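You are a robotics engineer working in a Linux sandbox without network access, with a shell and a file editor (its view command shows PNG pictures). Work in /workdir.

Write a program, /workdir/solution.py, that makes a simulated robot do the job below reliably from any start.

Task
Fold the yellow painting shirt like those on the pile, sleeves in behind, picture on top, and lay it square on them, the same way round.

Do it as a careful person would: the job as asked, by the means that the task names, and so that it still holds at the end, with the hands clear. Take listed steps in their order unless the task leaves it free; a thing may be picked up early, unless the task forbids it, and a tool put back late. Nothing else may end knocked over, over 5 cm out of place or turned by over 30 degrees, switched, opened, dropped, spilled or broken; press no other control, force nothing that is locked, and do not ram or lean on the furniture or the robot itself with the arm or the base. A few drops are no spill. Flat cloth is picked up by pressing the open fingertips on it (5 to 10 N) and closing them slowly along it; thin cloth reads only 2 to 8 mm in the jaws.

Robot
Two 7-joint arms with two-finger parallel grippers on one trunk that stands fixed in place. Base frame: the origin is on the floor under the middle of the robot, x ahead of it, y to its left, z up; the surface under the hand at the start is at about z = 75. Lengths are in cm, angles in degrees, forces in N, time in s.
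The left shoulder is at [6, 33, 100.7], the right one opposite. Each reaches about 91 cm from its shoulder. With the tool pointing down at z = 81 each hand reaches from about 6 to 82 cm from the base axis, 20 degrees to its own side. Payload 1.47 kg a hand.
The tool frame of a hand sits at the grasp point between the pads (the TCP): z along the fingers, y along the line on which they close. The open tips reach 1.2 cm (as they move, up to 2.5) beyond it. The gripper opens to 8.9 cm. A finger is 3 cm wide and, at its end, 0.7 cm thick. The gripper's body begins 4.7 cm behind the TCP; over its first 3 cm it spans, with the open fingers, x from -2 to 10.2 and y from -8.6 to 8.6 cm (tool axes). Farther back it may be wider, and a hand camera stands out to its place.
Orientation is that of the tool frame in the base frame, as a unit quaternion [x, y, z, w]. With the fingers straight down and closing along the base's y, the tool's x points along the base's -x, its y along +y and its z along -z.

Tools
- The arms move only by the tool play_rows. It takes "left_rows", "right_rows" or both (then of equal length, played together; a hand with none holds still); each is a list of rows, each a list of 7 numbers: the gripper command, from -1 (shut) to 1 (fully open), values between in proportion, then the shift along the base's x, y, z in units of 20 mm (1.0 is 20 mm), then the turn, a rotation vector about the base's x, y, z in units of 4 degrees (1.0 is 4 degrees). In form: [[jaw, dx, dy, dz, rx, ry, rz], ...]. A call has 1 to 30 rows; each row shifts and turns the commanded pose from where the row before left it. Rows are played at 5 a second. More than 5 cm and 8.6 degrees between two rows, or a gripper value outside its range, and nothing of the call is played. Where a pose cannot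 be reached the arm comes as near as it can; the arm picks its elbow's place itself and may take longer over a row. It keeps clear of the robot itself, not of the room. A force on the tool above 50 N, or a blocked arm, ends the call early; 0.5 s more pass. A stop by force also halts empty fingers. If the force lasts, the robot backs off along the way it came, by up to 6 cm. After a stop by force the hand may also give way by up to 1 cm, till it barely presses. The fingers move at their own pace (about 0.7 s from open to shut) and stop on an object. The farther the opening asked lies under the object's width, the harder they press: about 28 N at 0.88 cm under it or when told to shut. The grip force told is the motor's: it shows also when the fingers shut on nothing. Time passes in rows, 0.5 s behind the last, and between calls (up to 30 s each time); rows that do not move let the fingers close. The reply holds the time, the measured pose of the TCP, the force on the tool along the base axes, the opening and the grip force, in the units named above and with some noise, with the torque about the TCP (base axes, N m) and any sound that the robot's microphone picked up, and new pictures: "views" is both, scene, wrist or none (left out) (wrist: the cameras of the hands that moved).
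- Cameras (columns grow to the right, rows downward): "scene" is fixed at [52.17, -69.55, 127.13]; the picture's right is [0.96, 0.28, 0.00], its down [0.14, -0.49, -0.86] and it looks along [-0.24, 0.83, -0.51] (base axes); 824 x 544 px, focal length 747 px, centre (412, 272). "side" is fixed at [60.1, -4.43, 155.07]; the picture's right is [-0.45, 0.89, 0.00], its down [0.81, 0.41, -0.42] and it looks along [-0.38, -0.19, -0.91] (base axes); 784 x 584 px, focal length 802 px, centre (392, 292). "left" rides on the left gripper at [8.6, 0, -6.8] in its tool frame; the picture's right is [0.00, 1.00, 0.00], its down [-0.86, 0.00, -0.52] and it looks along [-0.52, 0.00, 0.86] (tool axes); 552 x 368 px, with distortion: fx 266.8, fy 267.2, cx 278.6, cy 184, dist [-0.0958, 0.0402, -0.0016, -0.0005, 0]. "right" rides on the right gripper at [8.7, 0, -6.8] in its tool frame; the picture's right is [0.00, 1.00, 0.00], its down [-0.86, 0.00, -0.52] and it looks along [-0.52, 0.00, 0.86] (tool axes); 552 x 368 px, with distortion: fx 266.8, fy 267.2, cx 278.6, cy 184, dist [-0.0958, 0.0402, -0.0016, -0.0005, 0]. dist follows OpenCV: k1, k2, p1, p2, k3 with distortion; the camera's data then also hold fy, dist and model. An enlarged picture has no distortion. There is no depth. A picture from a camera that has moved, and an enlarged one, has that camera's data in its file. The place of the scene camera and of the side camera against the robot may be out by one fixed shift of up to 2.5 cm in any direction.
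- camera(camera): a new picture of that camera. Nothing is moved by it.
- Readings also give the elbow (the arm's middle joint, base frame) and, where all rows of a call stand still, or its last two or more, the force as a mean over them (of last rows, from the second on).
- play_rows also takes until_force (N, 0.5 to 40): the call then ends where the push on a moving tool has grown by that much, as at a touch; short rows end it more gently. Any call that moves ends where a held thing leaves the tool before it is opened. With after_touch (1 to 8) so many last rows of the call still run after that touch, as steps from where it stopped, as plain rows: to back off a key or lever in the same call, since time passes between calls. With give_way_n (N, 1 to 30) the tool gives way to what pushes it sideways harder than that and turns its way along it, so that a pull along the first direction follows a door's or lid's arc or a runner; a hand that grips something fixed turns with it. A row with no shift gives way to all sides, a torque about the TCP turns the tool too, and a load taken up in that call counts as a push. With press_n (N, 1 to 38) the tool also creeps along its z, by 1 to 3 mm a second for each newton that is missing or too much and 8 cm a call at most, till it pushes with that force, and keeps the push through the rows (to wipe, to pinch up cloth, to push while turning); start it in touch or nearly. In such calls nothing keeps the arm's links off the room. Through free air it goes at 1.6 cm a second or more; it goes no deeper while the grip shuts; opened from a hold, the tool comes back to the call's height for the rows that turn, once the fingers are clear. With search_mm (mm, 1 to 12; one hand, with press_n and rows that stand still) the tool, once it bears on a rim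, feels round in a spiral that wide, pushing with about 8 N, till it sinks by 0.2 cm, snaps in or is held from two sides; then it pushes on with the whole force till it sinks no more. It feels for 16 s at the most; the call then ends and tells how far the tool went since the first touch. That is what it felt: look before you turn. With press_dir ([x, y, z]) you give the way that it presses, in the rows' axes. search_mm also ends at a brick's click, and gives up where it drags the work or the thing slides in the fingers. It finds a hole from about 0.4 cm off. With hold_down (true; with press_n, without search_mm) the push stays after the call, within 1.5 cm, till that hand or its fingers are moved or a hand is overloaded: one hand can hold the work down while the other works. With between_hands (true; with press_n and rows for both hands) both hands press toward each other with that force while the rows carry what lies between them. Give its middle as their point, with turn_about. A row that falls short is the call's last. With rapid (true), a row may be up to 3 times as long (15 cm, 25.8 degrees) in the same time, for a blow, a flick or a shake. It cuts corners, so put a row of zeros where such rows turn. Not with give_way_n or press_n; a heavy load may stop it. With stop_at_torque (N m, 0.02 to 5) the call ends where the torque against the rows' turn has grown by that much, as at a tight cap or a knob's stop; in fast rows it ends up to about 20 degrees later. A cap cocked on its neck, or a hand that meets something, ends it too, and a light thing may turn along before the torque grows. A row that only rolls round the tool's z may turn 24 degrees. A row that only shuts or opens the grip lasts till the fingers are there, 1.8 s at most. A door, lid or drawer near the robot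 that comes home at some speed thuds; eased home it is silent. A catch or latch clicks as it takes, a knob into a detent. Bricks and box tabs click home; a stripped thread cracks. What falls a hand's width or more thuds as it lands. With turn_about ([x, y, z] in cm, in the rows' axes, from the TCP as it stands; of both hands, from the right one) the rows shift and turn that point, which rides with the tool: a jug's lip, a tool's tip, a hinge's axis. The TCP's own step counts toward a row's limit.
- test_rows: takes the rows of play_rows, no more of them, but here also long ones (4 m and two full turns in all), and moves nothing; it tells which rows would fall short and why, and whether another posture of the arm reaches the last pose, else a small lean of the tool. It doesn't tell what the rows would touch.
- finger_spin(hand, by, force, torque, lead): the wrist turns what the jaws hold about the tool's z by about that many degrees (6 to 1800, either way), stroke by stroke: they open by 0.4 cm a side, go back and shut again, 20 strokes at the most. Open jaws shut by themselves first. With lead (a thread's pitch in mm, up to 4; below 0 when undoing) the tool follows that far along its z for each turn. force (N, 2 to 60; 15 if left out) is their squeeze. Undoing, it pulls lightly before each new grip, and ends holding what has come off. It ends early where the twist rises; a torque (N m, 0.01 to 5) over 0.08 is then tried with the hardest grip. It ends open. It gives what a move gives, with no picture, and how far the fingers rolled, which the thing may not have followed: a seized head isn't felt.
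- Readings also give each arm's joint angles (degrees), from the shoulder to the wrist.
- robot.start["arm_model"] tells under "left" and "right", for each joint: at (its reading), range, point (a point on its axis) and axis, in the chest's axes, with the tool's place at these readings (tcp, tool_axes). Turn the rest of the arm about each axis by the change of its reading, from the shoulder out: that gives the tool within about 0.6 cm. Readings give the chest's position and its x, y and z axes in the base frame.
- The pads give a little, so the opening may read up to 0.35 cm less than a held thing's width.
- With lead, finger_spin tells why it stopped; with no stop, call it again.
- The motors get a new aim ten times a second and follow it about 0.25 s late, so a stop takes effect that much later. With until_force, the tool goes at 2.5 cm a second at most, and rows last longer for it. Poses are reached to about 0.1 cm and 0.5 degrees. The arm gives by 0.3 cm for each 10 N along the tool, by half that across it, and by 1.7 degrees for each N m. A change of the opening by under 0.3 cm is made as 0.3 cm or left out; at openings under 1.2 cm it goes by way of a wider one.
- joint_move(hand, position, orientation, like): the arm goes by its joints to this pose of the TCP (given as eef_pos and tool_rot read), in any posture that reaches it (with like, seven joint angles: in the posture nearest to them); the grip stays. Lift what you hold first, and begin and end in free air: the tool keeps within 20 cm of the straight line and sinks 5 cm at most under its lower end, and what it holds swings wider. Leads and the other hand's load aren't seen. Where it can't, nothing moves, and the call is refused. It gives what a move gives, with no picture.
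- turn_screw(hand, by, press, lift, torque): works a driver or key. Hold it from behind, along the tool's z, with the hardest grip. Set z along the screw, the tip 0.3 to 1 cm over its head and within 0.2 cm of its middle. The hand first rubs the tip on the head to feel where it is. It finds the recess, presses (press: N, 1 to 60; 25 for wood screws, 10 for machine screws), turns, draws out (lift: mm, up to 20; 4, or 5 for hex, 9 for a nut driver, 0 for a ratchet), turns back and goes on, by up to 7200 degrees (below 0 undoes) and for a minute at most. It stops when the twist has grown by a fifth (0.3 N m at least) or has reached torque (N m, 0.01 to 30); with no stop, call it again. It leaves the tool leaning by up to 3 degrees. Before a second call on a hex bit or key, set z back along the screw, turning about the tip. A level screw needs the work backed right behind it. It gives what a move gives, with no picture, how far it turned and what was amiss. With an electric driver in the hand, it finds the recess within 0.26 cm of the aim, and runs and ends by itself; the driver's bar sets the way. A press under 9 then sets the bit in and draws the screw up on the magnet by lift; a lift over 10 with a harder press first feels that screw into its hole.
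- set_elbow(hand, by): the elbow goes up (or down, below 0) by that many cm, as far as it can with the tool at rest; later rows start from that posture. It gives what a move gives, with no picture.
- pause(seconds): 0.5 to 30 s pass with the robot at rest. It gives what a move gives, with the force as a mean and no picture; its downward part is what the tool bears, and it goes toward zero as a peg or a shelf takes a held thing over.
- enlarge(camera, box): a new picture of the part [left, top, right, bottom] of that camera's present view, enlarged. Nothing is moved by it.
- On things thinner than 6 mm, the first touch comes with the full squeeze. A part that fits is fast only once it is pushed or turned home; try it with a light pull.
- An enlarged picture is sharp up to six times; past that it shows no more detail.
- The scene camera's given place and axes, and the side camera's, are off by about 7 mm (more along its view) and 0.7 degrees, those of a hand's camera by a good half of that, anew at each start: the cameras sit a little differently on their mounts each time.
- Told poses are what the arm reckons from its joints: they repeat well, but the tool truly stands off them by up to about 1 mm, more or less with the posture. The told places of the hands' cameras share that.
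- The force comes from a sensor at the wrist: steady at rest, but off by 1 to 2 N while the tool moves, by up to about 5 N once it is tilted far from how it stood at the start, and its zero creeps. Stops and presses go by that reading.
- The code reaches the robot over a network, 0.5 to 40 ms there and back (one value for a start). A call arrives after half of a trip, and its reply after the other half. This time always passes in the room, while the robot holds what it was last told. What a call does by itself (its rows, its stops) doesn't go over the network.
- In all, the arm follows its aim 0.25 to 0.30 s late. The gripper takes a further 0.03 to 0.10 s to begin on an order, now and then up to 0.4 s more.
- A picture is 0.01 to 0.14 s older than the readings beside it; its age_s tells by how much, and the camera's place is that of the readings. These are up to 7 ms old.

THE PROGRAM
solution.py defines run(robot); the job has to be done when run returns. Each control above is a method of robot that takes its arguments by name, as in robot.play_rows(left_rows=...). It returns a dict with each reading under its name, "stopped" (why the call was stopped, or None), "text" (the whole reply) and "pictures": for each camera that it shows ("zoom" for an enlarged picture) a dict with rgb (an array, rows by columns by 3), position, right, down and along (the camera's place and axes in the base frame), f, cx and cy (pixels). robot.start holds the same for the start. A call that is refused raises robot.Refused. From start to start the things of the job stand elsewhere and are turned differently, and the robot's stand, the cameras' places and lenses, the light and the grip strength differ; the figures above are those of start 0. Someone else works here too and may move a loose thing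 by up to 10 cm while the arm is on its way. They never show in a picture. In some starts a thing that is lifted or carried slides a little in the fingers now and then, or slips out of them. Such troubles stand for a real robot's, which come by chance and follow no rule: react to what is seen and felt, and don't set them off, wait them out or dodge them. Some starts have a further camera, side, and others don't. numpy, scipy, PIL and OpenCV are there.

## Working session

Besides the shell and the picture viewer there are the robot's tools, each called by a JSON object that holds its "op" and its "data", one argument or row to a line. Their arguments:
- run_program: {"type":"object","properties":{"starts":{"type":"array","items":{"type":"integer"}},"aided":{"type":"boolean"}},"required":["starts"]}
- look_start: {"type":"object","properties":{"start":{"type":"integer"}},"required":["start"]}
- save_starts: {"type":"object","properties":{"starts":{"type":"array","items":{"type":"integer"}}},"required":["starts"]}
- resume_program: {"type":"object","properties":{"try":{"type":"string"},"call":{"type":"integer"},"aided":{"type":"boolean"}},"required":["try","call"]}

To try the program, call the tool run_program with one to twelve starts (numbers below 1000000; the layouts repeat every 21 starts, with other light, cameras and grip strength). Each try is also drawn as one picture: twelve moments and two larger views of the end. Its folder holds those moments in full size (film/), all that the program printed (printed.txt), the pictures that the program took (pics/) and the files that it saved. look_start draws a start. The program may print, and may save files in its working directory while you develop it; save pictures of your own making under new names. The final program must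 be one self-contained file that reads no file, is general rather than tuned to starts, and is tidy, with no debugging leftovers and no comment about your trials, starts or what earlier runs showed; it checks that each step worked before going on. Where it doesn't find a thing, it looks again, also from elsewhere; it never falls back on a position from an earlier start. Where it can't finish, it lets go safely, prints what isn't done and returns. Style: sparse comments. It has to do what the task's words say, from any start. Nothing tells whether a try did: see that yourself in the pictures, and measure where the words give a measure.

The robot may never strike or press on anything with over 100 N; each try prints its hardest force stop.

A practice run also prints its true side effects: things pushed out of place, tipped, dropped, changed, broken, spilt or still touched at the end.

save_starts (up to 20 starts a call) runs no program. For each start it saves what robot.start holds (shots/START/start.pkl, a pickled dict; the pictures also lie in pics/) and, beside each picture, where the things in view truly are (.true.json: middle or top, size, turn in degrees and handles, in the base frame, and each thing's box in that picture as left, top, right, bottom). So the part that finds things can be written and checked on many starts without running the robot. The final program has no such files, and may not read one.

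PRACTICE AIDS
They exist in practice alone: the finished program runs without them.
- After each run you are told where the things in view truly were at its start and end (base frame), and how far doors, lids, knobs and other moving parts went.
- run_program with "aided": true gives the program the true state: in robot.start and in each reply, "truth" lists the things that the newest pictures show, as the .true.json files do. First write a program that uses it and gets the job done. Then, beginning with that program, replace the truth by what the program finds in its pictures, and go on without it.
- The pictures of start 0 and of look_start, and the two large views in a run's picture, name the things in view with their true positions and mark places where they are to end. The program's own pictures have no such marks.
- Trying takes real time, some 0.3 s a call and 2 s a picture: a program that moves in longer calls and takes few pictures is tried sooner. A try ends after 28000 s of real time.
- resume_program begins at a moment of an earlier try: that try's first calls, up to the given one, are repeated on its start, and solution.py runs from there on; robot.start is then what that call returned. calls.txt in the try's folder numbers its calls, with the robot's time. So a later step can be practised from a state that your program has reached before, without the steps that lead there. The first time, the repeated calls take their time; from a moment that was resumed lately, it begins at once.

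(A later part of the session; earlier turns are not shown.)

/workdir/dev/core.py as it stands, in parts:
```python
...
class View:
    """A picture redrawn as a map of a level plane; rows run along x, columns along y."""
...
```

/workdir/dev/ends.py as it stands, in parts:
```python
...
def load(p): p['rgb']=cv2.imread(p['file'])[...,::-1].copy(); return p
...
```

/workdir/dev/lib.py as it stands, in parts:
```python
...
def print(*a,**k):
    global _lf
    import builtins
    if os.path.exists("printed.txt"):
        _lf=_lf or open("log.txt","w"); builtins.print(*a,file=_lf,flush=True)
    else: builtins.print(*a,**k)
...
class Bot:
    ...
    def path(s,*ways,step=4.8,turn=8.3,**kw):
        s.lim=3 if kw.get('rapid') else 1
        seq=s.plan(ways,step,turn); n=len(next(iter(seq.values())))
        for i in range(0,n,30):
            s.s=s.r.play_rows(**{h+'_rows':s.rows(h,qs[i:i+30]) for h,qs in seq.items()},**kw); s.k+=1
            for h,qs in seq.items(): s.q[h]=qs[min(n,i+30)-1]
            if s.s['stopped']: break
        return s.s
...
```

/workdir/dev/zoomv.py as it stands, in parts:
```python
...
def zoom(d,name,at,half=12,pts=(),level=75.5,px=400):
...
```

```bash
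cd /workdir; sed -n 330,640p dev/job.py; cat dev/dbg.py dev/hooks.py dev/main.py dev/expo.py
```

```text
    def let_go(self):
        """Puts down whatever is held, in the middle of the free space."""
        arms = self.arms
        holders = [h for h in HANDS if arms.holds(h)][:1]
        empty = [h for h in HANDS if h not in holders]
        arms.move({**each(empty, w=5), "rows": 2}, {h: dict(z=max(arms.tip(h)[2] + 3, TABLE + 15)) for h in empty})
        for h in holders:
            if arms.tip(h)[2] < TABLE + 3:
                arms.move({h: dict(w=4), "rows": 2}, {h: dict(by=[0, 0, 12])})
                continue
            try:
                arms.park(OTHER[h])
                self.trail(h, keep=False)
            except Trouble:
                arms.move({h: dict(w=5), "rows": 2}, {h: dict(z=max(arms.tip(h)[2], TABLE + 15))})

    # ------------------------------------------------------------ spreading

    def pinch_farthest(self, outline, score, hands=None):
        """Pinches the outline's point of highest score that lies on the free table and in reach."""
        points = outline[::4]
        for tip in points[np.argsort(-score(points))]:
            grip = tip_grip(outline, tip)
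            if depth_in(self.table, tip) > 2 and depth_in(self.pile.corners(), tip) < -3.5:
                plan = self.plan([grip], 60, hands)
                if plan[1]:
                    return self.pinch(plan, opening=BITE + 2)[0]
        raise Trouble("the shirt is out of reach")

    def hang_out(self, outline, score, rounds):
        """Takes the lowest point of the hanging shirt, over some rounds, and lays it out by the last two."""
        hand = self.pinch_farthest(outline, score)
        for left_over in reversed(range(rounds)):
            self.trail(hand, keep=not left_over)
            start, hand = self.arms.tip(hand)[:2], OTHER[hand]
            _, outline = self.look(hand=hand)
            self.pinch_farthest(outline, lambda points: SIDE[hand] * (points[:, 1] - start[1]), [hand])
        self.lay_ahead(slack=5)

    def lay_by_sleeves(self, outline, cuff, end):
        """Lays the shirt out by a cuff and by the tip at which it was let go."""
        near = outline[np.linalg.norm(outline - end, axis=1) < max(-depth_in(outline, end), 0) + 10]
        tip = near[np.argmax(near @ unit(end - centroid(outline)))]
        self.pinch(self.plan([tip_grip(outline, cuff), tip_grip(outline, tip)], 75), opening=BITE + 2)
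        self.lay_ahead()

    def open_up(self, view, outline, ends):
        """Works toward a hold on both sleeves, from which the hem hangs open."""
        cuffs = find_cuffs(view, outline)
        trailing = [cuff for cuff in cuffs if ends and min(dist(cuff, end) for end in ends) > 12]
        if trailing:
            self.lay_by_sleeves(outline, trailing[0], max(ends, key=lambda end: dist(end, trailing[0])))
        elif ends:
            self.hang_out(outline, lambda points: np.linalg.norm(points[:, None] - ends, axis=2).sum(1), 1)
        elif cuffs:
            self.hang_out(outline, lambda points: -np.linalg.norm(points - cuffs[0], axis=1), 1)
        else:
            self.hang_out(outline, lambda points: np.linalg.norm(points - centroid(outline), axis=1), 2)

    def berth(self):
        """Where the hem is laid for folding, and the bearing to there from the collar."""
        y = min(max(0, self.clear_line(self.pile)), self.left - 26)
        hem_y = np.clip(y, -self.hem_room(76), max(self.hem_room(76), self.pile.corners()[:, 1].max() + 20))
        facing = float(np.clip(np.degrees((hem_y - y) / 33), -10, 10))
        return np.array([self.collar + 10, y]) + (LENGTH - 12) * heading(facing), facing

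    def plan_hem(self, hem, outline, left, twist=0):
        """Plan that gives the left hand that side's corner; to be turned over, the hem is held across its own edge."""
        sides = {s: side_grip(hem, outline, s) for s in (1, -1)}
        corners = {s: end_grip(hem, outline, hem.local(sides[s][0])[1] + 0.5 * s, -1) for s in (1, -1)}
        plans = [(self.plan([corners[left], corners[-left]], 45, HANDS, twist), True),
                 (self.plan([sides[left], sides[-left]], 45, HANDS), False)]
        return min(plans, key=lambda option: option[0][0] + 40 * (left > 0 and not option[1]))

    def lay_by_hem(self, hem, outline, face_up):
        """Lays the shirt face down with its collar near or, if the hands must change corners first, sideways.

        Tells whether it was held by its side edges, which leaves the hem flat."""
        plan, crosswise = self.plan_hem(hem, outline, 1 if face_up else -1)
        place = *self.berth(), LENGTH - 1.5
        if not plan[1]:
            low, high = self.free_span()
            side = 1 if low + high > 0 else -1
            plan, crosswise = self.plan_hem(hem, outline, -1 if face_up else 1, 90 * side)
            y = max(min(-8, high - 33), low + 4) if side > 0 else min(max(8, low + 33), high - 4)
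            place = np.array([max(self.near + 21, 48), y]), -90 * side, 31
        self.pinch(plan)
        width = np.clip(dist(*(grip[0] for grip in plan[2].values())) + 1, 22, HEM - 2 * BITE) + (0.6 if crosswise else 1.8)
        self.lay(*place, width, LENGTH - 1.5, crosswise=crosswise)
        self.ends, self.expected = None, self.expected + 180
        return not crosswise

    def spread(self):
        """Gets the shirt flat and face down with its collar near; gives its hem's frame and its outline."""
        relays = smoothed = 0
        for _ in range(32):
            view, outline = self.look()
            hem, ends = find_hem(view, outline, self.expected), self.ends
            face_up = len(view.print_on(outline)) * CELL ** 2 > 8
            if hem and smoothed >= 3 and not face_up and abs(wrap(hem.turn - 180)) < 22 and lies_flat(hem, outline):
                return hem, outline
            self.ends = self.expected = None
            relays = (relays + 1) % 11 if hem and smoothed < 6 else 0
            before, smoothed = smoothed, 0
            try:
                if relays:
                    smoothed = before + 1 if self.lay_by_hem(hem, outline, face_up) else 0
                else:
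                    self.open_up(view, outline, ends)
            except Trouble:
                self.let_go()
                self.follow_pile()
        raise Trouble("the shirt could not be spread flat")

    # ------------------------------------------------------------ folding

    def arc(self, targets, height, rise):
        """Turns the held cloth over like a page, to {hand: spot}."""
        moves = {}
        for h, spot in targets.items():
            start, end = self.arms.tip(h), np.r_[spot, TABLE + height] + heel(self.arms.pose[h][4:6])
            moves[h] = start, end - start, dist(start[:2], end[:2])
        ways = []
        for s in np.linspace(0, 1, 5 + int(max(span for _, _, span in moves.values()) / 3))[1:]:
            along = 0.3 * (1 - np.cos(np.pi * s)) + 0.4 * s
            up = rise * abs(np.sin(np.pi * s)) ** 0.8
            ways.append({"rows": 1, **{h: dict(p=start + shift * [along, along, s] + [0, 0, up * span])
                                       for h, (start, shift, span) in moves.items()}})
        self.haul(*ways)

    def fold_in(self, shirt, spot, side, line, height, pull=0.0):
        """Folds one place of a side edge over the line that lies so far from the shirt's middle."""
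        hand, = self.pinch(self.plan([(shirt.world(spot), -side * shirt.v)], 20), opening=BITE + 2)
        self.arc({hand: shirt.world([spot[0] + pull, 2 * side * line - spot[1]])}, height, 0.36)
        self.release({hand: -side * shirt.v})

    def fold_sides(self, shirt, outline):
        half = self.home.size[1] / 2
        for s in (1, -1):
            middle = side_at(shirt.local(outline), 7, s, 3) - HEM / 2
            self.fold_in(shirt, shirt.local(side_grip(shirt, outline, s, 3.0)[0]), s, middle + half - 0.7, 1.6)
            outline = self.look(58)[1]
        for s, height in ((1, 1.7), (-1, 2.4)):
            points = shirt.local(outline)
            hem = shirt.world([end_at(points, 0, -1, 5), (side_at(points, 3, 1) - side_at(points, 3, -1)) / 2])
            shirt = Frame(hem, bearing(find_neck(shirt, outline) - hem))
            points = shirt.local(outline)
            score = s * points[:, 1] - 0.3 * abs(points[:, 0] - 33)
            tip = points[score > score.max() - 0.6].mean(0)
            slack = 0.2 * (s * tip[1] - HEM / 2)
            self.fold_in(shirt, tip - [0, s * (BITE - 0.3)], s, half - slack, height, pull=2.0)
            outline = self.look(58, 1.0)[1]
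        points = shirt.local(outline)
        widths = np.array([side_at(points, u, 1, 1) + side_at(points, u, -1, 1) for u in range(3, 39, 5)])
        if np.any(abs(widths - 2 * half + 1) > 3):
            raise Trouble("the sides did not fold in straight")
        return shirt, outline

    def fold_hem_over(self, shirt, outline):
        points = shirt.local(outline)
        low, high = ([s * side_at(points, u, s) for s in (1, -1)] for u in (3, 35))
        plan = self.plan([end_grip(shirt, outline, v, -1) for v in (low[0] - 1.8, low[1] + 1.8)], 30)
        hands = self.pinch(plan)
        crease = points[:, 0].max() - self.home.size[0] + 1.3
        held = {h: shirt.local(plan[2][h][0]) for h in hands}
        self.arc({h: shirt.world([2 * crease - u - 0.5, v + np.mean(high) - np.mean(low)]) for h, (u, v) in held.items()}, 2.6, 0.38)
        self.release({h: shirt.u for h in hands})
        self.where = shirt.world([crease + self.home.size[0] / 2, 0])
        return shirt.turn

    def find_folded(self, turn):
        view, outline = self.look(46, 1.5)
        turn += wrap(cv2.minAreaRect(np.float32(outline))[2] - turn, 90)
        folded = view.block(outline, turn, TABLE + 0.5)
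        if np.any(abs(folded.size - self.home.size) > 4):
            raise Trouble("the fold did not come out neat")
        return folded

    # ------------------------------------------------------------ stacking

    def transfer(self, folded, place, level):
        """Carries the folded shirt by the corners of its fold and draws it out flat on a place."""
        bite, reach = BITE + 1, folded.size / 2 - [0, 2.3]
        grips = [(folded.world([bite - reach[0], SIDE[h] * np.sign(folded.u[0]) * reach[1]]), folded.u) for h in HANDS]
        self.pinch(self.plan(grips, 20, HANDS), opening=bite + 1.6, force=9)
        held = {h: self.arms.pose[h].copy() for h in HANDS}
        spin = wrap(place.turn) - wrap(folded.turn, 180)
        turned = Frame((0, 0), spin)

        def over(u, height):
            return {h: dict(p=np.r_[place.world([u, SIDE[h] * reach[1]]), level + height], az=held[h][3] + spin,
                            lean=turned.world(held[h][4:6])) for h in HANDS}

        hang = folded.size[0] - bite
        end = bite - 0.6 - self.home.size[0] / 2
        high = self.pile_top + hang + 3
        self.haul(each(HANDS, by=np.r_[-3 * folded.u, 5]), {h: dict(xy=held[h][:2] - 5 * folded.u, z=high) for h in HANDS}, speed=13)
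        self.haul(*self.swing(over(end + hang + 1.5, high - level)), speed=15)
        self.haul(over(end + hang - 0.5, hang), over(end + 4, 5), over(end, 1.7), speed=10)
        self.release({h: -place.u for h in HANDS}, bite + 1.5)
        self.where = place.origin

    def pat(self, place, level):
        """Pats the folded shirt flat over its sleeves and along its fold."""
        hand = min(HANDS, key=lambda h: radius(h, place.origin))
        out = outward(hand, place.origin)
        spots = [(place.world([u, v]), depth) for u, depth in ((2, 1.5), (-8.5, 1.0)) for v in (-2, 2)]
        self.arms.fly({hand: dict(p=np.r_[spots[0][0], level + 7], az=out + wrap(place.turn - out, 180), lean=(0, 0), w=7)})
        for spot, depth in spots:
            self.arms.move({hand: dict(p=np.r_[spot, level + 5.5])}, {hand: dict(z=level + depth), "speed": 8},
                           {hand: {}, "rows": 2}, {hand: dict(z=level + 5.5), "speed": 12})

    def fetch_pile(self, folded):
        """Brings the pile within reach of both hands, first putting the folded shirt aside if it is in the way."""
        self.follow_pile()
        options = self.pushes(lambda pile: 0.6 * laying_strain(pile))
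        choices = [(*self.best_push(options, folded), None)]
        for y in np.arange(self.left - 13, self.left - 45, -6):
            aside = Frame([max(self.near + 15, 44), y], 0, folded.size)
            if not overlap(aside.corners(3), self.pile.corners()):
                cost, push = self.best_push(options, aside)
                choices.append((cost + 3 + laying_strain(aside), push, aside))
        _, push, aside = min(choices, key=lambda choice: choice[0])
        if aside:
            self.transfer(folded, aside, TABLE)
        if not self.push(push):
            raise Trouble("the pile did not come within reach")
        return self.find_folded(aside.turn if aside else folded.turn) if push or aside else folded

    def inspect(self, folded):
        """By how much the shirt on the pile is out, as a share of what is allowed; corrects the aim for another go."""
        seen = self.sight(self.pile.origin, self.pile_top + LOAD)
        if seen is None:
            return np.inf
        stack, outline, view = seen
        points, picture, half = self.pile.local(outline), view.print_on(outline), self.home.size / 2 + 0.2
        match = cv2.matchTemplate(view.seams(self.pile, 4), self.neckline, cv2.TM_CCOEFF_NORMED)
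        off_middle = abs(np.argmax(match.max(0)) * CELL - 4)
        shift = self.pile.local(picture).mean(0) - self.picture.mean(0)
        self.aim = np.clip(self.aim - 0.5 * shift, -1.5, 1.5)
        errors = np.r_[points.max(0) - half, -points.min(0) - half, stack.size - self.home.size, off_middle,
                       abs(shift) + np.maximum(self.home.size - folded.size - 1, 0) / 2]
        hidden = 1 - len(picture) / len(self.picture)
        return max(errors.max() / 2.5, jut(stack, outline) / 1.2, hidden / 0.35)

    def heap(self, hand):
        """Puts the held shirt down at the end of the table that is away from the pile."""
        self.where = np.array([max(self.near + 17, 44), min(self.left - 14, 22 + 8 * SIDE[hand])])
        az = np.clip(self.arms.pose[hand][3], -75, 75)
        self.haul({hand: dict(by=[0, 0, 12])}, {hand: dict(z=TABLE + 52, az=az, lean=(0, 0))}, {hand: dict(xy=self.where)})
        self.haul({hand: dict(z=TABLE + 5)})
        self.release({hand: np.array([0, 1])})

    def clear_pile(self):
        """Takes the shirt off the pile and well away from it."""
        for _ in range(4):
            spot = self.pile.world([-3, 0])
            level = self.feel_height(spot)
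            try:
                if level > self.pile_top + 0.3:
                    hand, = self.pinch(self.plan([(spot, self.pile.v)], 60), opening=6, level=level)
                else:
                    outline = self.look()[1]
                    if max(depth_in(self.pile.corners(), point) for point in outline) < -7:
                        break
                    hand = self.pinch_farthest(outline, lambda points: points[:, 1])
                self.heap(hand)
            except Trouble:
                self.let_go()
        self.follow_pile()

    def fold_and_stack(self, allowed):
        self.make_room()
        turn = self.fold_hem_over(*self.fold_sides(*self.spread()))
        folded = self.fetch_pile(self.find_folded(turn))
        self.transfer(folded, Frame(self.pile.world(self.aim), self.pile.turn), self.pile_top)
        self.pat(self.pile, self.pile_top)
        if self.inspect(folded) > allowed:
            raise Trouble("the shirt does not lie neat and square on the pile")
        before = self.pile
        self.return_pile()
        if self.pile is not before and self.inspect(folded) > allowed + 0.15:
            raise Trouble("the pile came askew on its way back")

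    def work(self):
        """Folds anew until the shirt lies well on the pile; gives what is amiss in the end, if anything."""
        flaw = None
        for allowed in ALLOWED:
            try:
                if flaw:
                    self.clear_pile()
                self.fold_and_stack(allowed)
                return None
            except Trouble as trouble:
                flaw = str(trouble)
                self.let_go()
        return flaw

    def run(self):
        flaws = []
        try:
            self.survey()
            flaws.append(self.work())
            if flaws[0]:
                self.return_pile()
        except Trouble as trouble:
            flaws.append(str(trouble))
        for hand in HANDS:
            self.arms.park(hand)
        for flaw in filter(None, flaws):
            print("Not done:", flaw)


# ---- development hooks
import builtins, os, pickle, time, sys
np.set_printoptions(precision=1, suppress=True, linewidth=200)
_lf = None
CAP = 1000
def log(*a):
    global _lf
    if not os.path.exists('printed.txt'): return builtins.print(*a)
    _lf = _lf or open('log.txt', 'w'); builtins.print(*a, file=_lf, flush=True)
def START():
    return int(os.getcwd().split('start')[-1].split('_')[0])
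class Spy:
    def __init__(s, r):
        s.r = r; s.start = r.start; s.Refused = r.Refused; s.k = 0; s.truth = r.start.get('truth'); s.t0 = time.time(); s.clock = r.start['clock']; s.last = r.start
    def __getattr__(s, name):
        f = getattr(s.r, name)
        def g(**kw):
            if s.clock > s.start['clock'] + CAP: raise RuntimeError('time cap')
            d = f(**kw); s.k += 1
            fr = sys._getframe(1); names = []
            while fr and len(names) < 4:
                if fr.f_code.co_name not in ('move', 'picture', '<dictcomp>', '<listcomp>', '<module>'): names.append(fr.f_code.co_name)
                fr = fr.f_back
            if name in ('camera', 'enlarge'):
                p = d['pictures']['zoom' if name == 'enlarge' else kw['camera']]
                if d.get('truth'): s.truth = d['truth']
                pickle.dump({'pic': {k: v for k, v in p.items() if k != 'rgb'}, 'truth': d.get('truth'), 'by': names}, open(f'p{s.k:03d}.pkl', 'wb'))
                cv2.imwrite(f'p{s.k:03d}.jpg', p['rgb'][..., ::-1], [1, 97, cv2.IMWRITE_JPEG_SAMPLING_FACTOR, cv2.IMWRITE_JPEG_SAMPLING_FACTOR_444])
                p['k'] = s.k
            elif 'clock' in d:
                hs = [h for h in HANDS if h + '_rows' in kw] or HANDS
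                n = len(kw.get(hs[0] + '_rows', []))
                txt = ''
                for h in hs:
                    e = ''
                    if h + '_rows' in kw and hasattr(s, 'last'):
                        e = f" e={np.linalg.norm(np.array(s.last[h+'_eef_pos']) + 2*np.sum(kw[h+'_rows'],0)[1:4] - d[h+'_eef_pos']):.1f}"
                    txt += f" |{h[0]} {np.array(d[h+'_eef_pos'])}{e} F{np.array(d[h+'_force'])} w={d[h+'_gripper_width']} J{np.round(d[h+'_joint angles']).astype(int).tolist()}".replace(', ', ',')
                log(f"#{s.k} {names[0]} t={d['clock']:.1f}(+{d['clock']-s.clock:.1f},{n}r) R={time.time()-s.t0:.0f}{txt}", ('STOP ' + d['stopped'][:90]) if d['stopped'] else '')
                s.clock = d['clock']; s.last = d
            return d
        return g
    def shirt(s):
        t = [x for x in (s.truth or []) if x['name'].startswith('yellow')]
        return t[0] if t else None
def draw(view, name, polys=(), pts=(), centre=None, half=32):
    im = np.ascontiguousarray(view.rgb[..., ::-1]).copy()
    cols = [(255, 0, 255), (255, 80, 0), (0, 0, 255), (255, 255, 255), (0, 0, 0)]
    for i, p in enumerate(polys): cv2.polylines(im, [np.round(view.cells(np.asarray(p)[:, :2]) * 16).astype(np.int32)], True, cols[i % 5], 1, cv2.LINE_AA, 4)
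    for i, p in enumerate(pts): cv2.circle(im, tuple(np.round(view.cells(np.asarray(p)[:2])).astype(int).tolist()), 3, cols[i % 5], -1)
    c = view.cells(centre) if centre is not None else np.array(im.shape[:2]) / 2
    n = int(2 * half / CELL)
    im = cv2.getRectSubPix(im, (n, n), (float(c[0]), float(c[1])))[::-1, ::-1]
    if name: cv2.imwrite(name + '.jpg', im, [1, 92])
    return np.ascontiguousarray(im)
def loadpic(f):
    d = pickle.load(open(f + '.pkl', 'rb')); d['pic']['rgb'] = cv2.imread(f + '.jpg')[..., ::-1].copy(); return d
def guarded(f):
    def run(robot):
        import traceback
        try: f(Spy(robot))
        except Exception as e:
            log(traceback.format_exc()); builtins.print('EXC', repr(e)[:100])
    return run

def _rgb(view):
    uv = project(view.pic, np.dstack([view.xy, np.full(view.xy.shape[:2], view.height)])).astype(np.float32)
    view.rgb = cv2.remap(view.pic['rgb'], uv[..., 0], uv[..., 1], cv2.INTER_CUBIC)
    return view
def _fmt(x):
    if isinstance(x, Frame): return f"F({x.origin},{x.turn:.0f},{x.size})"
    if isinstance(x, np.ndarray) and x.size > 8: return '..'
    if isinstance(x, (list, tuple)): return '(' + ','.join(_fmt(y) for y in x) + ')'
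    if isinstance(x, dict): return '{' + ','.join(f'{k}:{_fmt(y)}' for k, y in x.items()) + '}'
    if isinstance(x, (float, np.floating)): return f'{x:.2f}' if abs(x) < 3 else f'{x:.1f}'
    if callable(x) or isinstance(x, View): return '..'
    return str(x)
_S = dict(n=0, last='start', job=None)
def _trace(name, mark=True):
    f = getattr(Job, name)
    def g(self, *a, **k):
        _S['job'] = self
        log('>>', name, 'call', self.arms.robot.k, _fmt(a)[:260])
        if mark: _S['last'] = name
        try: r = f(self, *a, **k)
        except Trouble as t:
            if not getattr(t, 'told', 0): log('!! TROUBLE', name, t); t.told = 1
            raise
        if name in ('find_pile', 'measure_pile', 'feel_height', 'find_folded', 'inspect'): log('<<', name, _fmt(r), _fmt(self.pile), [(t['centre'], t['yaw'] + 90) for t in (self.arms.robot.truth or []) if t['name'].startswith('folded')])
        if name == 'survey': log('<< table', _fmt((self.near, self.wall, self.left)))
        return r
    setattr(Job, name, g)
for _n in 'make_room push hang_out lay_by_sleeves clear_pile heap lay_by_hem let_go fold_sides fold_in fold_hem_over transfer pat'.split(): _trace(_n)
for _n in 'survey find_pile measure_pile follow_pile inspect feel_height find_folded pinch lay fetch_pile return_pile spread'.split(): _trace(_n, False)
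_view_of = Job.view_of
def view_of(self, where, height, level, box, hand=None):
    v = _view_of(self, where, height, level, box, hand); _S['n'] += 1
    t = self.arms.robot.shirt(); by = sys._getframe(1).f_code.co_name
    _S['name'] = f"v{_S['n']:02d}_{'P' if by == 'sight' else ''}{_S['last']}"; _S['pts'] = t['own_corners'] + [t['neck']] if t else []
    _S['where'] = np.array(where); _S['half'] = 20 if height < 50 else 33
    draw(_rgb(v), _S['name'], [], _S['pts'], where, _S['half'])
    pickle.dump((where, level), open(f"w{self.arms.robot.k:03d}.pkl", 'wb'))
    log('LOOK', _S['name'], 'call', self.arms.robot.k, t and ' '.join(f'{k}={t[k]}'.replace(' ', '') for k in t if k not in ('name', 'box', 'centre')))
    return v
Job.view_of = view_of
_find_hem = find_hem
def find_hem(view, outline, expected):
    hem = _find_hem(view, outline, expected); cuffs = find_cuffs(view, outline)[:1]
    draw(view, _S['name'], ([hem.world([(17, HEM / 2), (0, HEM / 2), (0, -HEM / 2), (17, -HEM / 2)])] if hem else []) + [c + 2 * heading(np.arange(0, 360, 30)).T for c in cuffs], _S['pts'], _S['where'], 33)
    log('HEM', _fmt(hem), 'H' if hem else 'c' if cuffs else '-', 'area', round(signed_area(outline)), 'pink', round(len(view.print_on(outline)) * CELL ** 2), 'flat', bool(hem and lies_flat(hem, outline)))
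    if hem:
        p = hem.local(outline)
        log('   ', _fmt([[side_at(p, u, s, 0.5) for u in range(4, 21, 4)] + [side_at(p, 32, s, 7)] + [end_at(p, s * v, 1) for v in (5, 11)] for s in (1, -1)]))
    return hem
_fco = Job.fold_hem_over
def fco(self, shirt, outline):
    p = shirt.local(outline)
    log('STRIP', ' '.join(f"{k}:{-side_at(p, k, -1, .6):.1f}/{side_at(p, k, 1, .6):.1f}" for k in range(2, 41, 4)), 'u', p[:, 0].min().round(1), p[:, 0].max().round(1))
    return _fco(self, shirt, outline)
Job.fold_hem_over = fco

def restore(robot, run):
    import re
    job = Job(robot); txt = open(f'/workdir/runs/{run}_start{START()}/log.txt').read()
    job.near, job.wall, job.left = map(float, re.search(r'<< table \((.*)\)', txt)[1].split(','))
    job.table = np.array([(job.near, job.left - 96), (job.wall, job.left - 96), (job.wall, job.left), (job.near, job.left)])
    job.collar = float(np.clip(job.near + 2, 27, 36))
    fr = lambda m: Frame(np.array(m[0].split(), float), float(m[1]), np.array(m[2].split(), float))
    ps = re.findall(r'<< find_pile True F\(\[(.*?)\],(.*?),\[(.*?)\]', txt.split('>> spread')[0])
    job.home, job.pile, job.pile_top = fr(ps[0]), fr(ps[-1]), 79.2
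    job.size = job.home.size - 0.3
    job.where = np.array([job.collar + 22, job.line()])
    return job


def side_view(j, at0, level, name):
    h = 'left' if at0[1] > -12 else 'right'
    best = None
    for b in range(0, 360, 15):
        at = np.r_[at0 + 27 * heading(b), level + 15]
        d = np.r_[at0, level + 1] - at; az = outward(h, at) + wrap(bearing(d) - outward(h, at)); pitch = np.degrees(np.arctan2(np.hypot(*d[:2]), -d[2]))
        lean = heading(az) * min(pitch + CAMERA_TILT - 12, 66)
        p = at - orientation(az, *lean).apply(CAMERA_AT) + [0, 0, 4]
        c = 10 * abs(strain(h, p, lean)) + abs(az - outward(h, at)) * .3 + abs(abs(wrap(b - j.pile.turn)) - 110) * .5
        if best is None or c < best[0]: best = c, dict(p=p, az=az, lean=lean, w=FULL_OPEN)
    j.arms.fly({h: best[1]})
    cv2.imwrite(f"v{_S['n']:02d}_z{name}.jpg", j.arms.picture(h, (126, 0, 426, 300))['rgb'][..., ::-1])
    j.arms.move({h: dict(by=[0, 0, 12])})
_sight = Job.sight
def sight(self, spot, top):
    r = _sight(self, spot, top)
    if r and sys._getframe(1).f_code.co_name == 'inspect':
        stack, outline, view = r; picture = view.print_on(outline)
        col = np.argmax(cv2.matchTemplate(view.seams(self.pile, 4), self.neckline, cv2.TM_CCOEFF_NORMED).max(0)) * CELL - 4; p = self.pile.local(outline); half = self.home.size / 2 + .2
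        log('STACK', 'edges', np.r_[p.max(0) - half, -p.min(0) - half], 'print', self.pile.local(picture).mean(0) - self.picture.mean(0), 'size', stack.size - self.home.size, f'turn {wrap(stack.turn - self.pile.turn):.0f} jut {jut(stack, outline):.2f} area {len(picture) / len(self.picture):.2f} collar {col:.1f}')
    return r
Job.sight = sight
_inspect = Job.inspect
def inspect(self, folded):
    r = _inspect(self, folded)
    try:
        if os.path.exists('printed.txt'): side_view(self, self.pile.origin, self.pile_top + 1.5, 'side')
    except Trouble: pass
    return r
Job.inspect = inspect

@guarded
def run(robot):
    Job(robot).run()
import cv2,glob,numpy as np,sys,pickle,os
rows=[]
f0='/workdir/dev/expo.pkl'; C=pickle.load(open(f0,'rb')) if os.path.exists(f0) else {}
for d in glob.glob('/workdir/shots/*')+glob.glob('/workdir/runs/*_start*'):
    s=int(d.split('start')[-1].split('/')[-1].split('_')[0])
    if s in C or not os.path.exists(d+'/pics/000_left.png') or (d.find('runs')>0 and not os.path.exists(d+'/pics/000_scene.png')): continue
    C[s]={}
    for c in ('left','right','scene','side'):
        f=d+f'/pics/000_{c}.png'
        if os.path.exists(f):
            im=cv2.imread(f); g=im[...,1].astype(np.float32)
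            C[s][c]=(np.median(g),(im.max(2)>=253).mean(),*np.log((im.reshape(-1,3).mean(0)/g.mean())[[2,0]]),np.percentile(abs(cv2.Laplacian(g,cv2.CV_32F)),[50,99.5]),f)
pickle.dump(C,open(f0,'wb')); print(len(C),'starts')
for c in ('left','right','scene','side'):
    v=sorted((C[s][c][0],s) for s in C if c in C[s]); print(c,len(v),'dark',[(int(a),s) for a,s in v[:4]],'bright',[(int(a),s) for a,s in v[-9:]])
```

```bash
cd /workdir; ls runs | tail -15; ls runs/063_start127 runs/063_start127/pics runs/063_start130/pics; cat runs/063_start127/calls.txt | head -30; cat runs/063_start127/printed.txt; python3 - <<'E'
import cv2,glob,numpy as np
rows=[]
for s in (127,130):
    fs=sorted(glob.glob(f'runs/063_start{s}/pics/*.png'))
    print([f.split('/')[-1] for f in fs])
    ims=[cv2.resize(cv2.imread(f),(414,276)) for f in fs[:8]]
    while len(ims)<8: ims.append(ims[0]*0)
    rows+= [np.hstack(ims[:4]),np.hstack(ims[4:])]
cv2.imwrite('pics/a.png',np.vstack(rows))
E
```

```text
062_start121
062_start125
062_start126
063_start122
063_start123
063_start124
063_start127
063_start128
063_start129
063_start130
063_start131
063_start132
063_start136
063_start146
063_start147
runs/063_start127:
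calls.txt
film
film.png
pics
printed.txt
solution.py

runs/063_start127/pics:
000_left.json
000_left.png
000_right.json
000_right.png
000_scene.json
000_scene.png
000_side.json
000_side.png
002_left.json
002_left.png
003_right.json
003_right.png
007_zoom.json
007_zoom.png
009_zoom.json
009_zoom.png
011_left.json
011_left.png
012_right.json
012_right.png
016_zoom.json
016_zoom.png
018_zoom.json
018_zoom.png
021_left.json
021_left.png
022_right.json
022_right.png
025_zoom.json
025_zoom.png
028_zoom.json
028_zoom.png

runs/063_start130/pics:
000_left.json
000_left.png
000_right.json
000_right.png
000_scene.json
000_scene.png
000_side.json
000_side.png
002_left.json
002_left.png
003_right.json
003_right.png
005_left.json
005_left.png
006_right.json
006_right.png
009_left.json
009_left.png
010_right.json
010_right.png
1 3.0 s play_rows
2 3.1 s camera
3 3.2 s camera
4 5.7 s play_rows
5 7.3 s play_rows
6 7.4 s enlarge
7 8.6 s play_rows
8 8.7 s enlarge
9 10.4 s play_rows
10 10.5 s camera
11 10.6 s camera
12 12.3 s play_rows
13 13.9 s play_rows
14 14.0 s enlarge
15 15.0 s play_rows
16 15.0 s enlarge
17 17.7 s play_rows
18 17.7 s camera
19 17.8 s camera
20 20.6 s play_rows
21 22.4 s play_rows
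22 22.4 s enlarge
23 23.6 s play_rows
24 23.7 s enlarge
25 24.9 s play_rows
Not done: the pile was not found
['000_left.png', '000_right.png', '000_scene.png', '000_side.png', '002_left.png', '003_right.png', '007_zoom.png', '009_zoom.png', '011_left.png', '012_right.png', '016_zoom.png', '018_zoom.png', '021_left.png', '022_right.png', '025_zoom.png', '028_zoom.png']
['000_left.png', '000_right.png', '000_scene.png', '000_side.png', '002_left.png', '003_right.png', '005_left.png', '006_right.png', '009_left.png', '010_right.png']
```

View /workdir/pics/a.png

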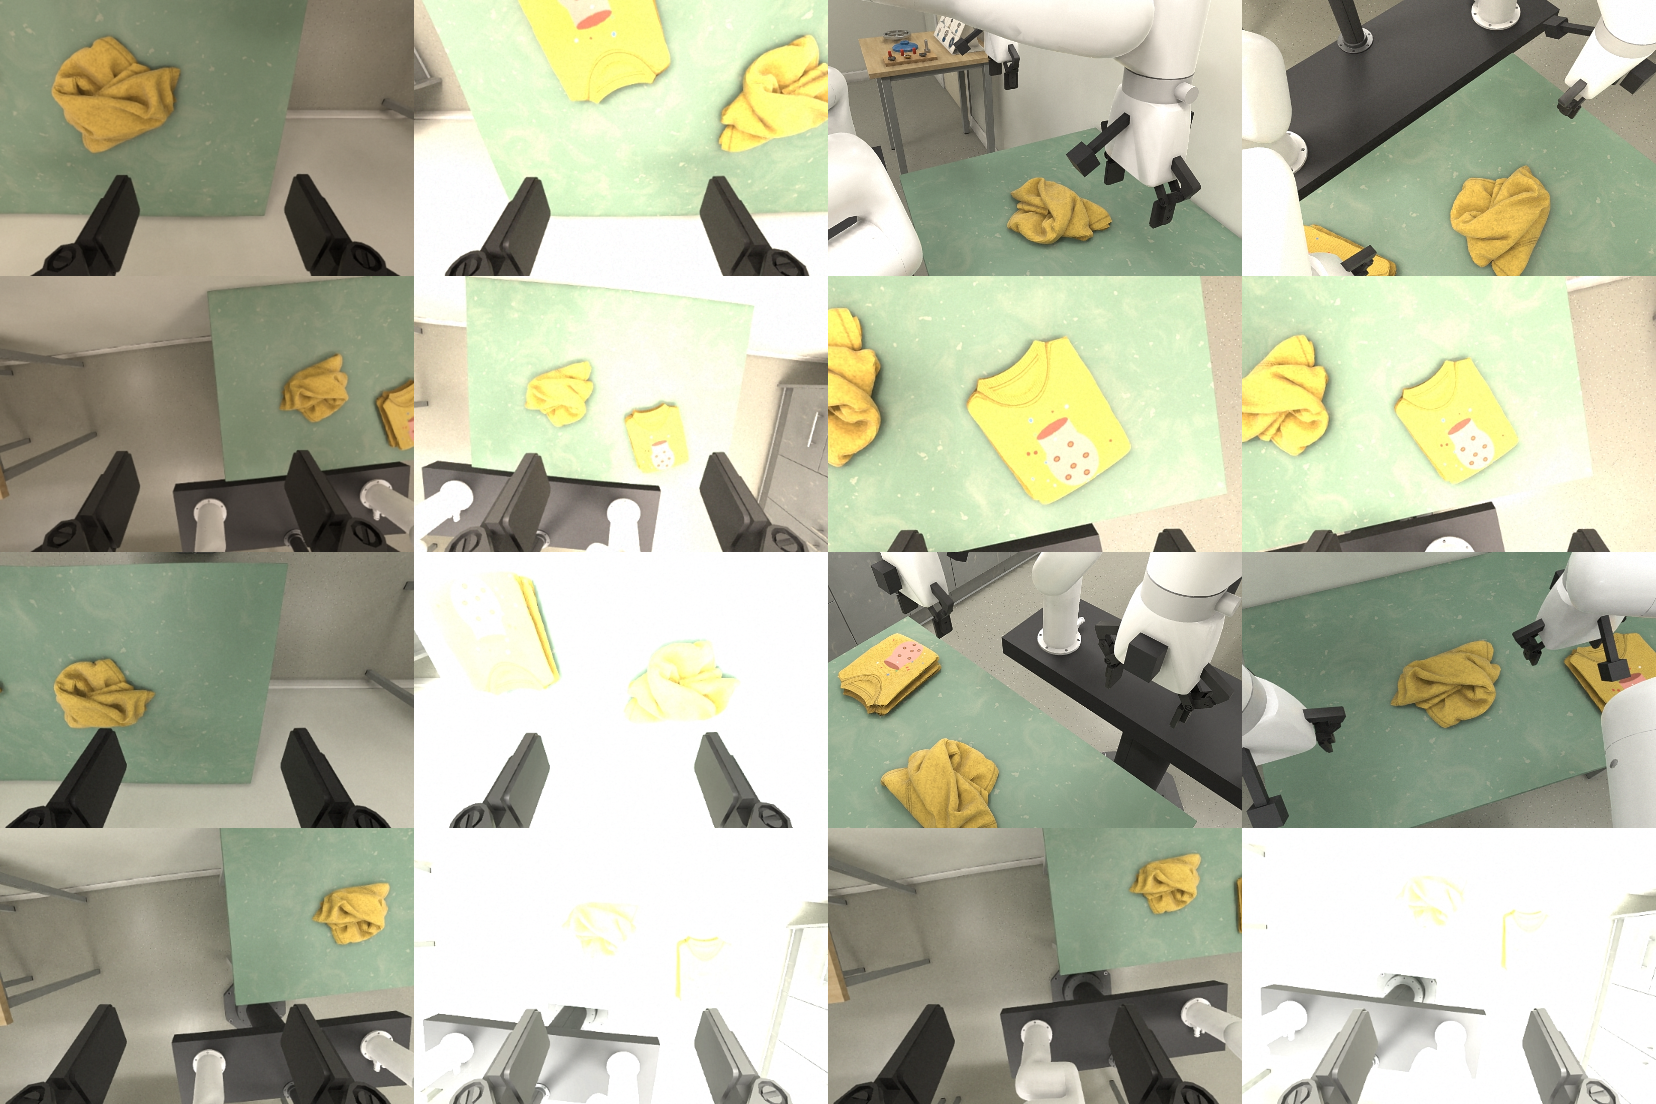

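```bash
cd /workdir; python3 dev/expo.py; python3 - <<'E'
import cv2,glob,numpy as np,os,pickle
C=pickle.load(open('dev/expo.pkl','rb'))
v=sorted((round(C[s][c][1],3),int(C[s][c][0]),s,c) for s in C for c in ('left','right'))
print(v[-16:])
rows=[]
for d in sorted(glob.glob('runs/06[23]_start*')+glob.glob('runs/055_start*')):
    for c in ('left','right'):
        f=sorted(glob.glob(d+f'/pics/*_{c}.png'))[1]
        im=cv2.imread(f); rows.append((round(float((im.max(2)>=250).mean()),3),int(np.median(im[...,1])),d[5:],c))
print(sorted(rows)[-10:])
E
```

```text
193 starts
left 193 dark [(107, 30), (114, 124), (116, 181), (119, 44)] bright [(172, 5013), (175, 21), (175, 174), (177, 190), (179, 25), (180, 101), (180, 113), (180, 121), (203, 167)]
right 193 dark [(114, 42), (115, 182), (125, 114), (129, 9)] bright [(172, 5013), (173, 5000), (174, 153), (176, 45), (178, 5006), (184, 5016), (202, 169), (253, 127), (255, 130)]
scene 193 dark [(110, 64), (110, 5001), (117, 5031), (120, 295)] bright [(182, 5013), (183, 150), (186, 123), (188, 183), (191, 146), (193, 18), (194, 5036), (196, 182), (202, 5016)]
side 193 dark [(102, 0), (102, 131), (105, 51), (105, 116)] bright [(167, 37), (167, 5010), (168, 5000), (169, 100), (170, 146), (171, 35), (171, 150), (178, 3), (183, 104)]
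[(np.float64(0.015), 165, 5021, 'right'), (np.float64(0.015), 167, 4, 'right'), (np.float64(0.015), 184, 5016, 'right'), (np.float64(0.016), 179, 25, 'left'), (np.float64(0.017), 169, 88, 'right'), (np.float64(0.019), 167, 5030, 'right'), (np.float64(0.021), 165, 182, 'left'), (np.float64(0.021), 173, 5000, 'right'), (np.float64(0.021), 174, 153, 'right'), (np.float64(0.024), 177, 190, 'left'), (np.float64(0.054), 180, 113, 'left'), (np.float64(0.078), 178, 5006, 'right'), (np.float64(0.085), 202, 169, 'right'), (np.float64(0.165), 203, 167, 'left'), (np.float64(0.579), 253, 127, 'right'), (np.float64(0.898), 255, 130, 'right')]
[(0.008, 157, '055_start100', 'left'), (0.009, 163, '055_start104', 'right'), (0.012, 170, '055_start105', 'right'), (0.016, 171, '063_start122', 'right'), (0.023, 177, '062_start121', 'left'), (0.026, 169, '062_start118', 'right'), (0.029, 180, '055_start102', 'right'), (0.039, 180, '062_start116', 'left'), (0.561, 251, '063_start127', 'right'), (0.81, 255, '063_start130', 'right')]
```

```bash
cd /workdir; python3 - <<'E'
import cv2,glob,numpy as np,os,pickle
C=pickle.load(open('dev/expo.pkl','rb'))
v=sorted((C[s][c][0],s,c) for s in C for c in ('left','right'))
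sel=v[-8:]+v[:4]
ims=[]
for m,s,c in sel:
    im=cv2.resize(cv2.imread(C[s][c][-1]),(414,276)); cv2.putText(im,f'{s} {c} {m:.0f}',(5,20),0,0.6,(255,0,255),2); ims.append(im)
cv2.imwrite('pics/a.png',np.vstack([np.hstack(ims[i:i+4]) for i in (0,4,8)]))
E
```

```text
(no output)
```

View /workdir/pics/a.png

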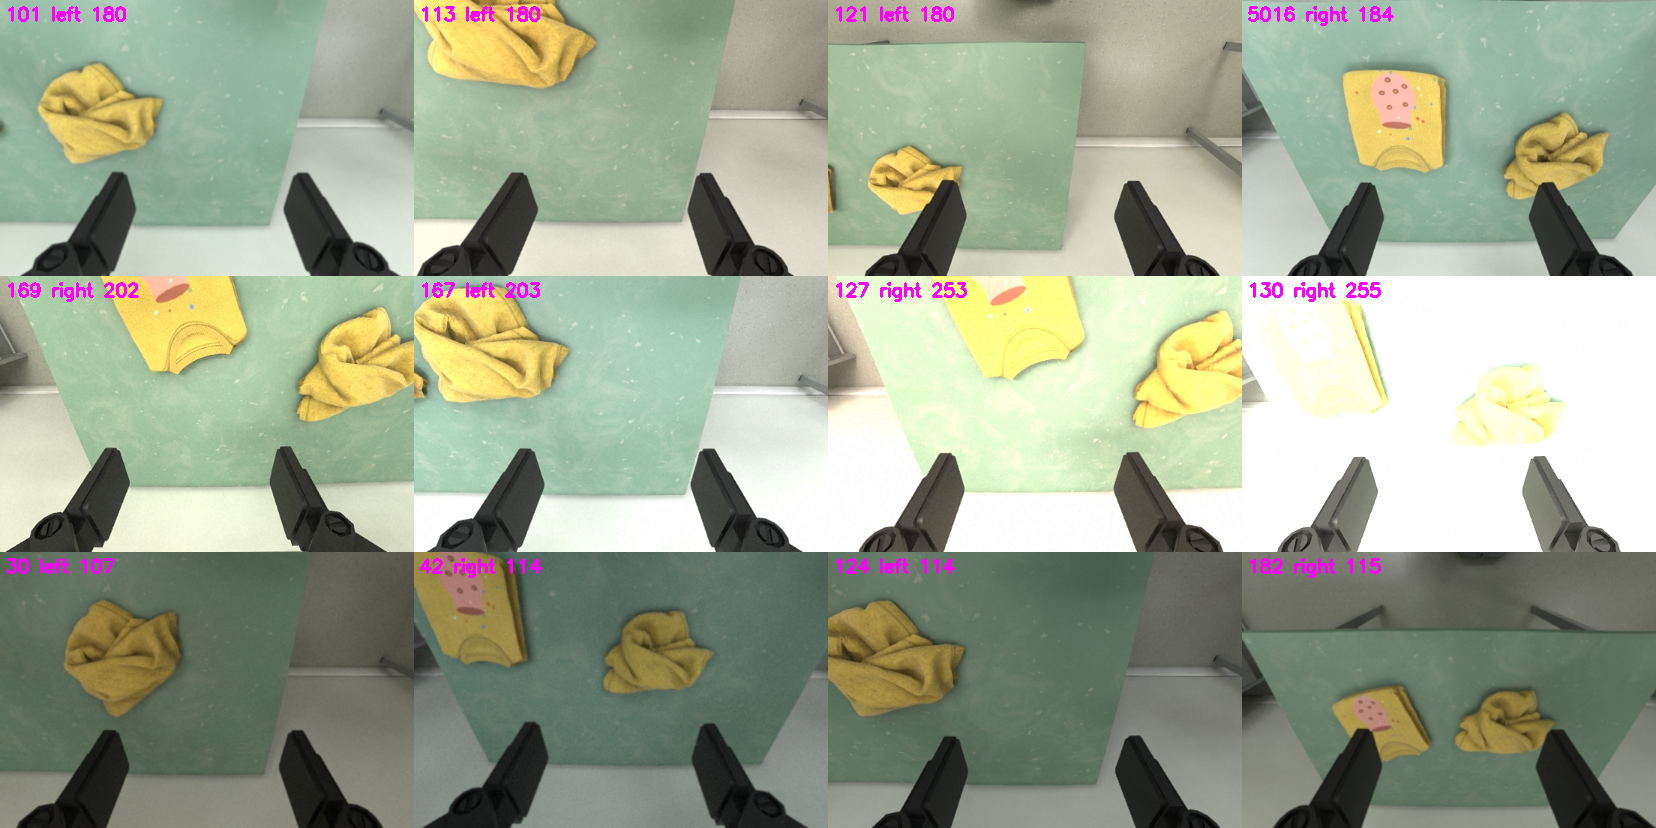

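```bash
cd /workdir; cat runs/062_start116/pics/007_zoom.json | head -c 600; echo; ls runs/062_start116/pics | head -14; cat dev/flat.py; cat > dev/gain.py <<'E'
import sys,glob,json,cv2,numpy as np
sys.path.insert(0,'/workdir')
exec(open('/workdir/dev/core.py').read())
def load(f):
    d=json.load(open(f[:-4]+'.json')); d={k:(np.array(v) if isinstance(v,list) else v) for k,v in d.items()}
    d['rgb']=cv2.imread(f)[...,::-1].copy(); return d
E
```

```text
{"position": [62.51, -22.03, 120.99], "right": [0.1876, -0.9822, -0.0048], "down": [-0.9694, -0.186, 0.1603], "along": [-0.1584, -0.0254, -0.9871], "f": 366.4, "cx": 279.3, "cy": 269.5, "age_s": 0.022}
000_left.json
000_left.png
000_right.json
000_right.png
000_scene.json
000_scene.png
000_side.json
000_side.png
002_left.json
002_left.png
003_right.json
003_right.png
007_zoom.json
007_zoom.png
import sys; sys.path.insert(0,'/workdir/dev')
from ends import *
d=sys.argv[1]; lo,hi=int(sys.argv[2]),int(sys.argv[3]); ims=[];L=[]
for p in pics(d):
    n=int(p['file'].split('/')[-1][:3])
    if not lo<=n<=hi: continue
    v=View(load(p),aim(p,75.5),75.5); os_=v.outlines(v.cloth); o=min(os_,key=lambda c:dist(centroid(c),aim(p,75.5)))
    hem=find_hem(v,o,180)
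    if hem:
        q=hem.local(o)
        sides=np.array([[side_at(q,u,s,.5) for u in range(4,21,4)] for s in (1,-1)])-HEM/2
        sl=np.array([side_at(q,32,s,7) for s in (1,-1)])-HEM/2
        tops=np.array([[end_at(q,s*w,1) for w in (5,11)] for s in (1,-1)])-[LENGTH,LENGTH-2.5]
        cor=[depth_in(o,hem.world([0,s*HEM/2])) for s in (1,-1)]
        print(n,'o',hem.origin.round(0),round(hem.turn),'flat',bool(lies_flat(hem,o)),'sides',sides.round(1).tolist(),'sl',sl.round(1),'tops',tops.round(1).tolist(),'cor',np.round(cor,1),'pink',round(len(v.print_on(o))*CELL**2))
    else: print(n,'no hem')
    ims.append(aligned(p,Frame(centroid(o),0),75.5,32,.2)[...,::-1]); L.append(str(n))
cv2.imwrite('/workdir/pics/a.png',sheet(ims,6,300,L))
```

```bash
cd /workdir; cat >> dev/gain.py <<'E'
def gain(p,g):
    q=dict(p); q['rgb']=np.clip(p['rgb'].astype(np.float32)*g,0,255).astype(np.uint8); return q
if __name__=='__main__':
  for d in sorted(glob.glob('/workdir/runs/06[23]_start*'))[:24:2]:
    if d[-3:] in('127','130'): continue
    s=load(d+'/pics/000_right.png'); o=load(d+'/pics/003_right.png'); z=load(sorted(glob.glob(d+'/pics/*zoom.png'))[0])
    m=np.median(s['rgb'][...,1]); out=[]
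    c=z['position']+z['along']*(z['position'][2]-78)/-z['along'][2]
    for t in (m,180,190,200,210,220,230):
        g=t/m; v=View(gain(z,g),c,78.,35); w=View(gain(o,g),(55,0),75.,90)
        out.append(f"{t:.0f}:{v.pink.sum()*.04:.0f}/{w.pink.sum()*.04:.0f}/{(gain(s,g)['rgb'].max(2)>=250).mean():.2f}/{(gain(o,g)['rgb'].max(2)>=250).mean():.2f}")
    print(d[-3:],int(np.median(o['rgb'][...,1])),' '.join(out))
E
python3 dev/gain.py
```

```text
112 140 141:65/70/0.00/0.00 180:65/20/0.05/0.03 190:65/13/0.08/0.04 200:65/10/0.16/0.07 210:65/7/0.22/0.10 220:63/5/0.24/0.14 230:52/4/0.27/0.24
114 127 125:67/71/0.00/0.00 180:67/71/0.03/0.03 190:67/66/0.08/0.06 200:66/33/0.13/0.10 210:63/17/0.21/0.13 220:33/13/0.28/0.15 230:14/11/0.35/0.24
116 155 152:63/67/0.00/0.00 180:62/28/0.03/0.05 190:59/15/0.04/0.07 200:27/11/0.12/0.09 210:13/8/0.16/0.12 220:11/6/0.20/0.18 230:10/4/0.24/0.27
118 169 164:66/35/0.02/0.03 180:15/12/0.04/0.05 190:12/10/0.06/0.06 200:11/8/0.11/0.09 210:11/7/0.14/0.14 220:10/5/0.20/0.23 230:9/4/0.27/0.33
120 131 148:69/72/0.00/0.00 180:68/71/0.05/0.01 190:67/63/0.11/0.02 200:61/23/0.18/0.03 210:15/16/0.21/0.04 220:13/12/0.23/0.08 230:12/9/0.26/0.11
125 142 139:63/67/0.00/0.00 180:63/62/0.04/0.04 190:63/33/0.08/0.07 200:62/15/0.15/0.13 210:58/12/0.22/0.15 220:17/10/0.26/0.18 230:12/8/0.28/0.29
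122 171 167:65/54/0.01/0.02 180:65/15/0.05/0.04 190:65/11/0.09/0.05 200:65/9/0.15/0.08 210:63/7/0.22/0.11 220:39/6/0.25/0.16 230:15/4/0.28/0.29
124 149 145:66/70/0.00/0.00 180:55/16/0.07/0.07 190:18/12/0.14/0.11 200:13/10/0.23/0.14 210:11/8/0.30/0.18 220:11/6/0.32/0.26 230:10/5/0.34/0.37
128 140 135:65/70/0.00/0.00 180:64/17/0.04/0.05 190:62/13/0.05/0.06 200:26/10/0.08/0.09 210:13/8/0.14/0.21 220:12/6/0.19/0.36 230:11/5/0.26/0.44
132 141 146:68/71/0.00/0.00 180:66/21/0.04/0.03 190:30/15/0.05/0.04 200:13/11/0.10/0.06 210:12/9/0.16/0.08 220:11/8/0.19/0.14 230:11/6/0.22/0.24
146 164 151:67/70/0.00/0.00 180:67/30/0.02/0.07 190:67/15/0.05/0.11 200:65/11/0.11/0.14 210:46/9/0.20/0.18 220:14/7/0.26/0.31 230:12/5/0.28/0.49
```

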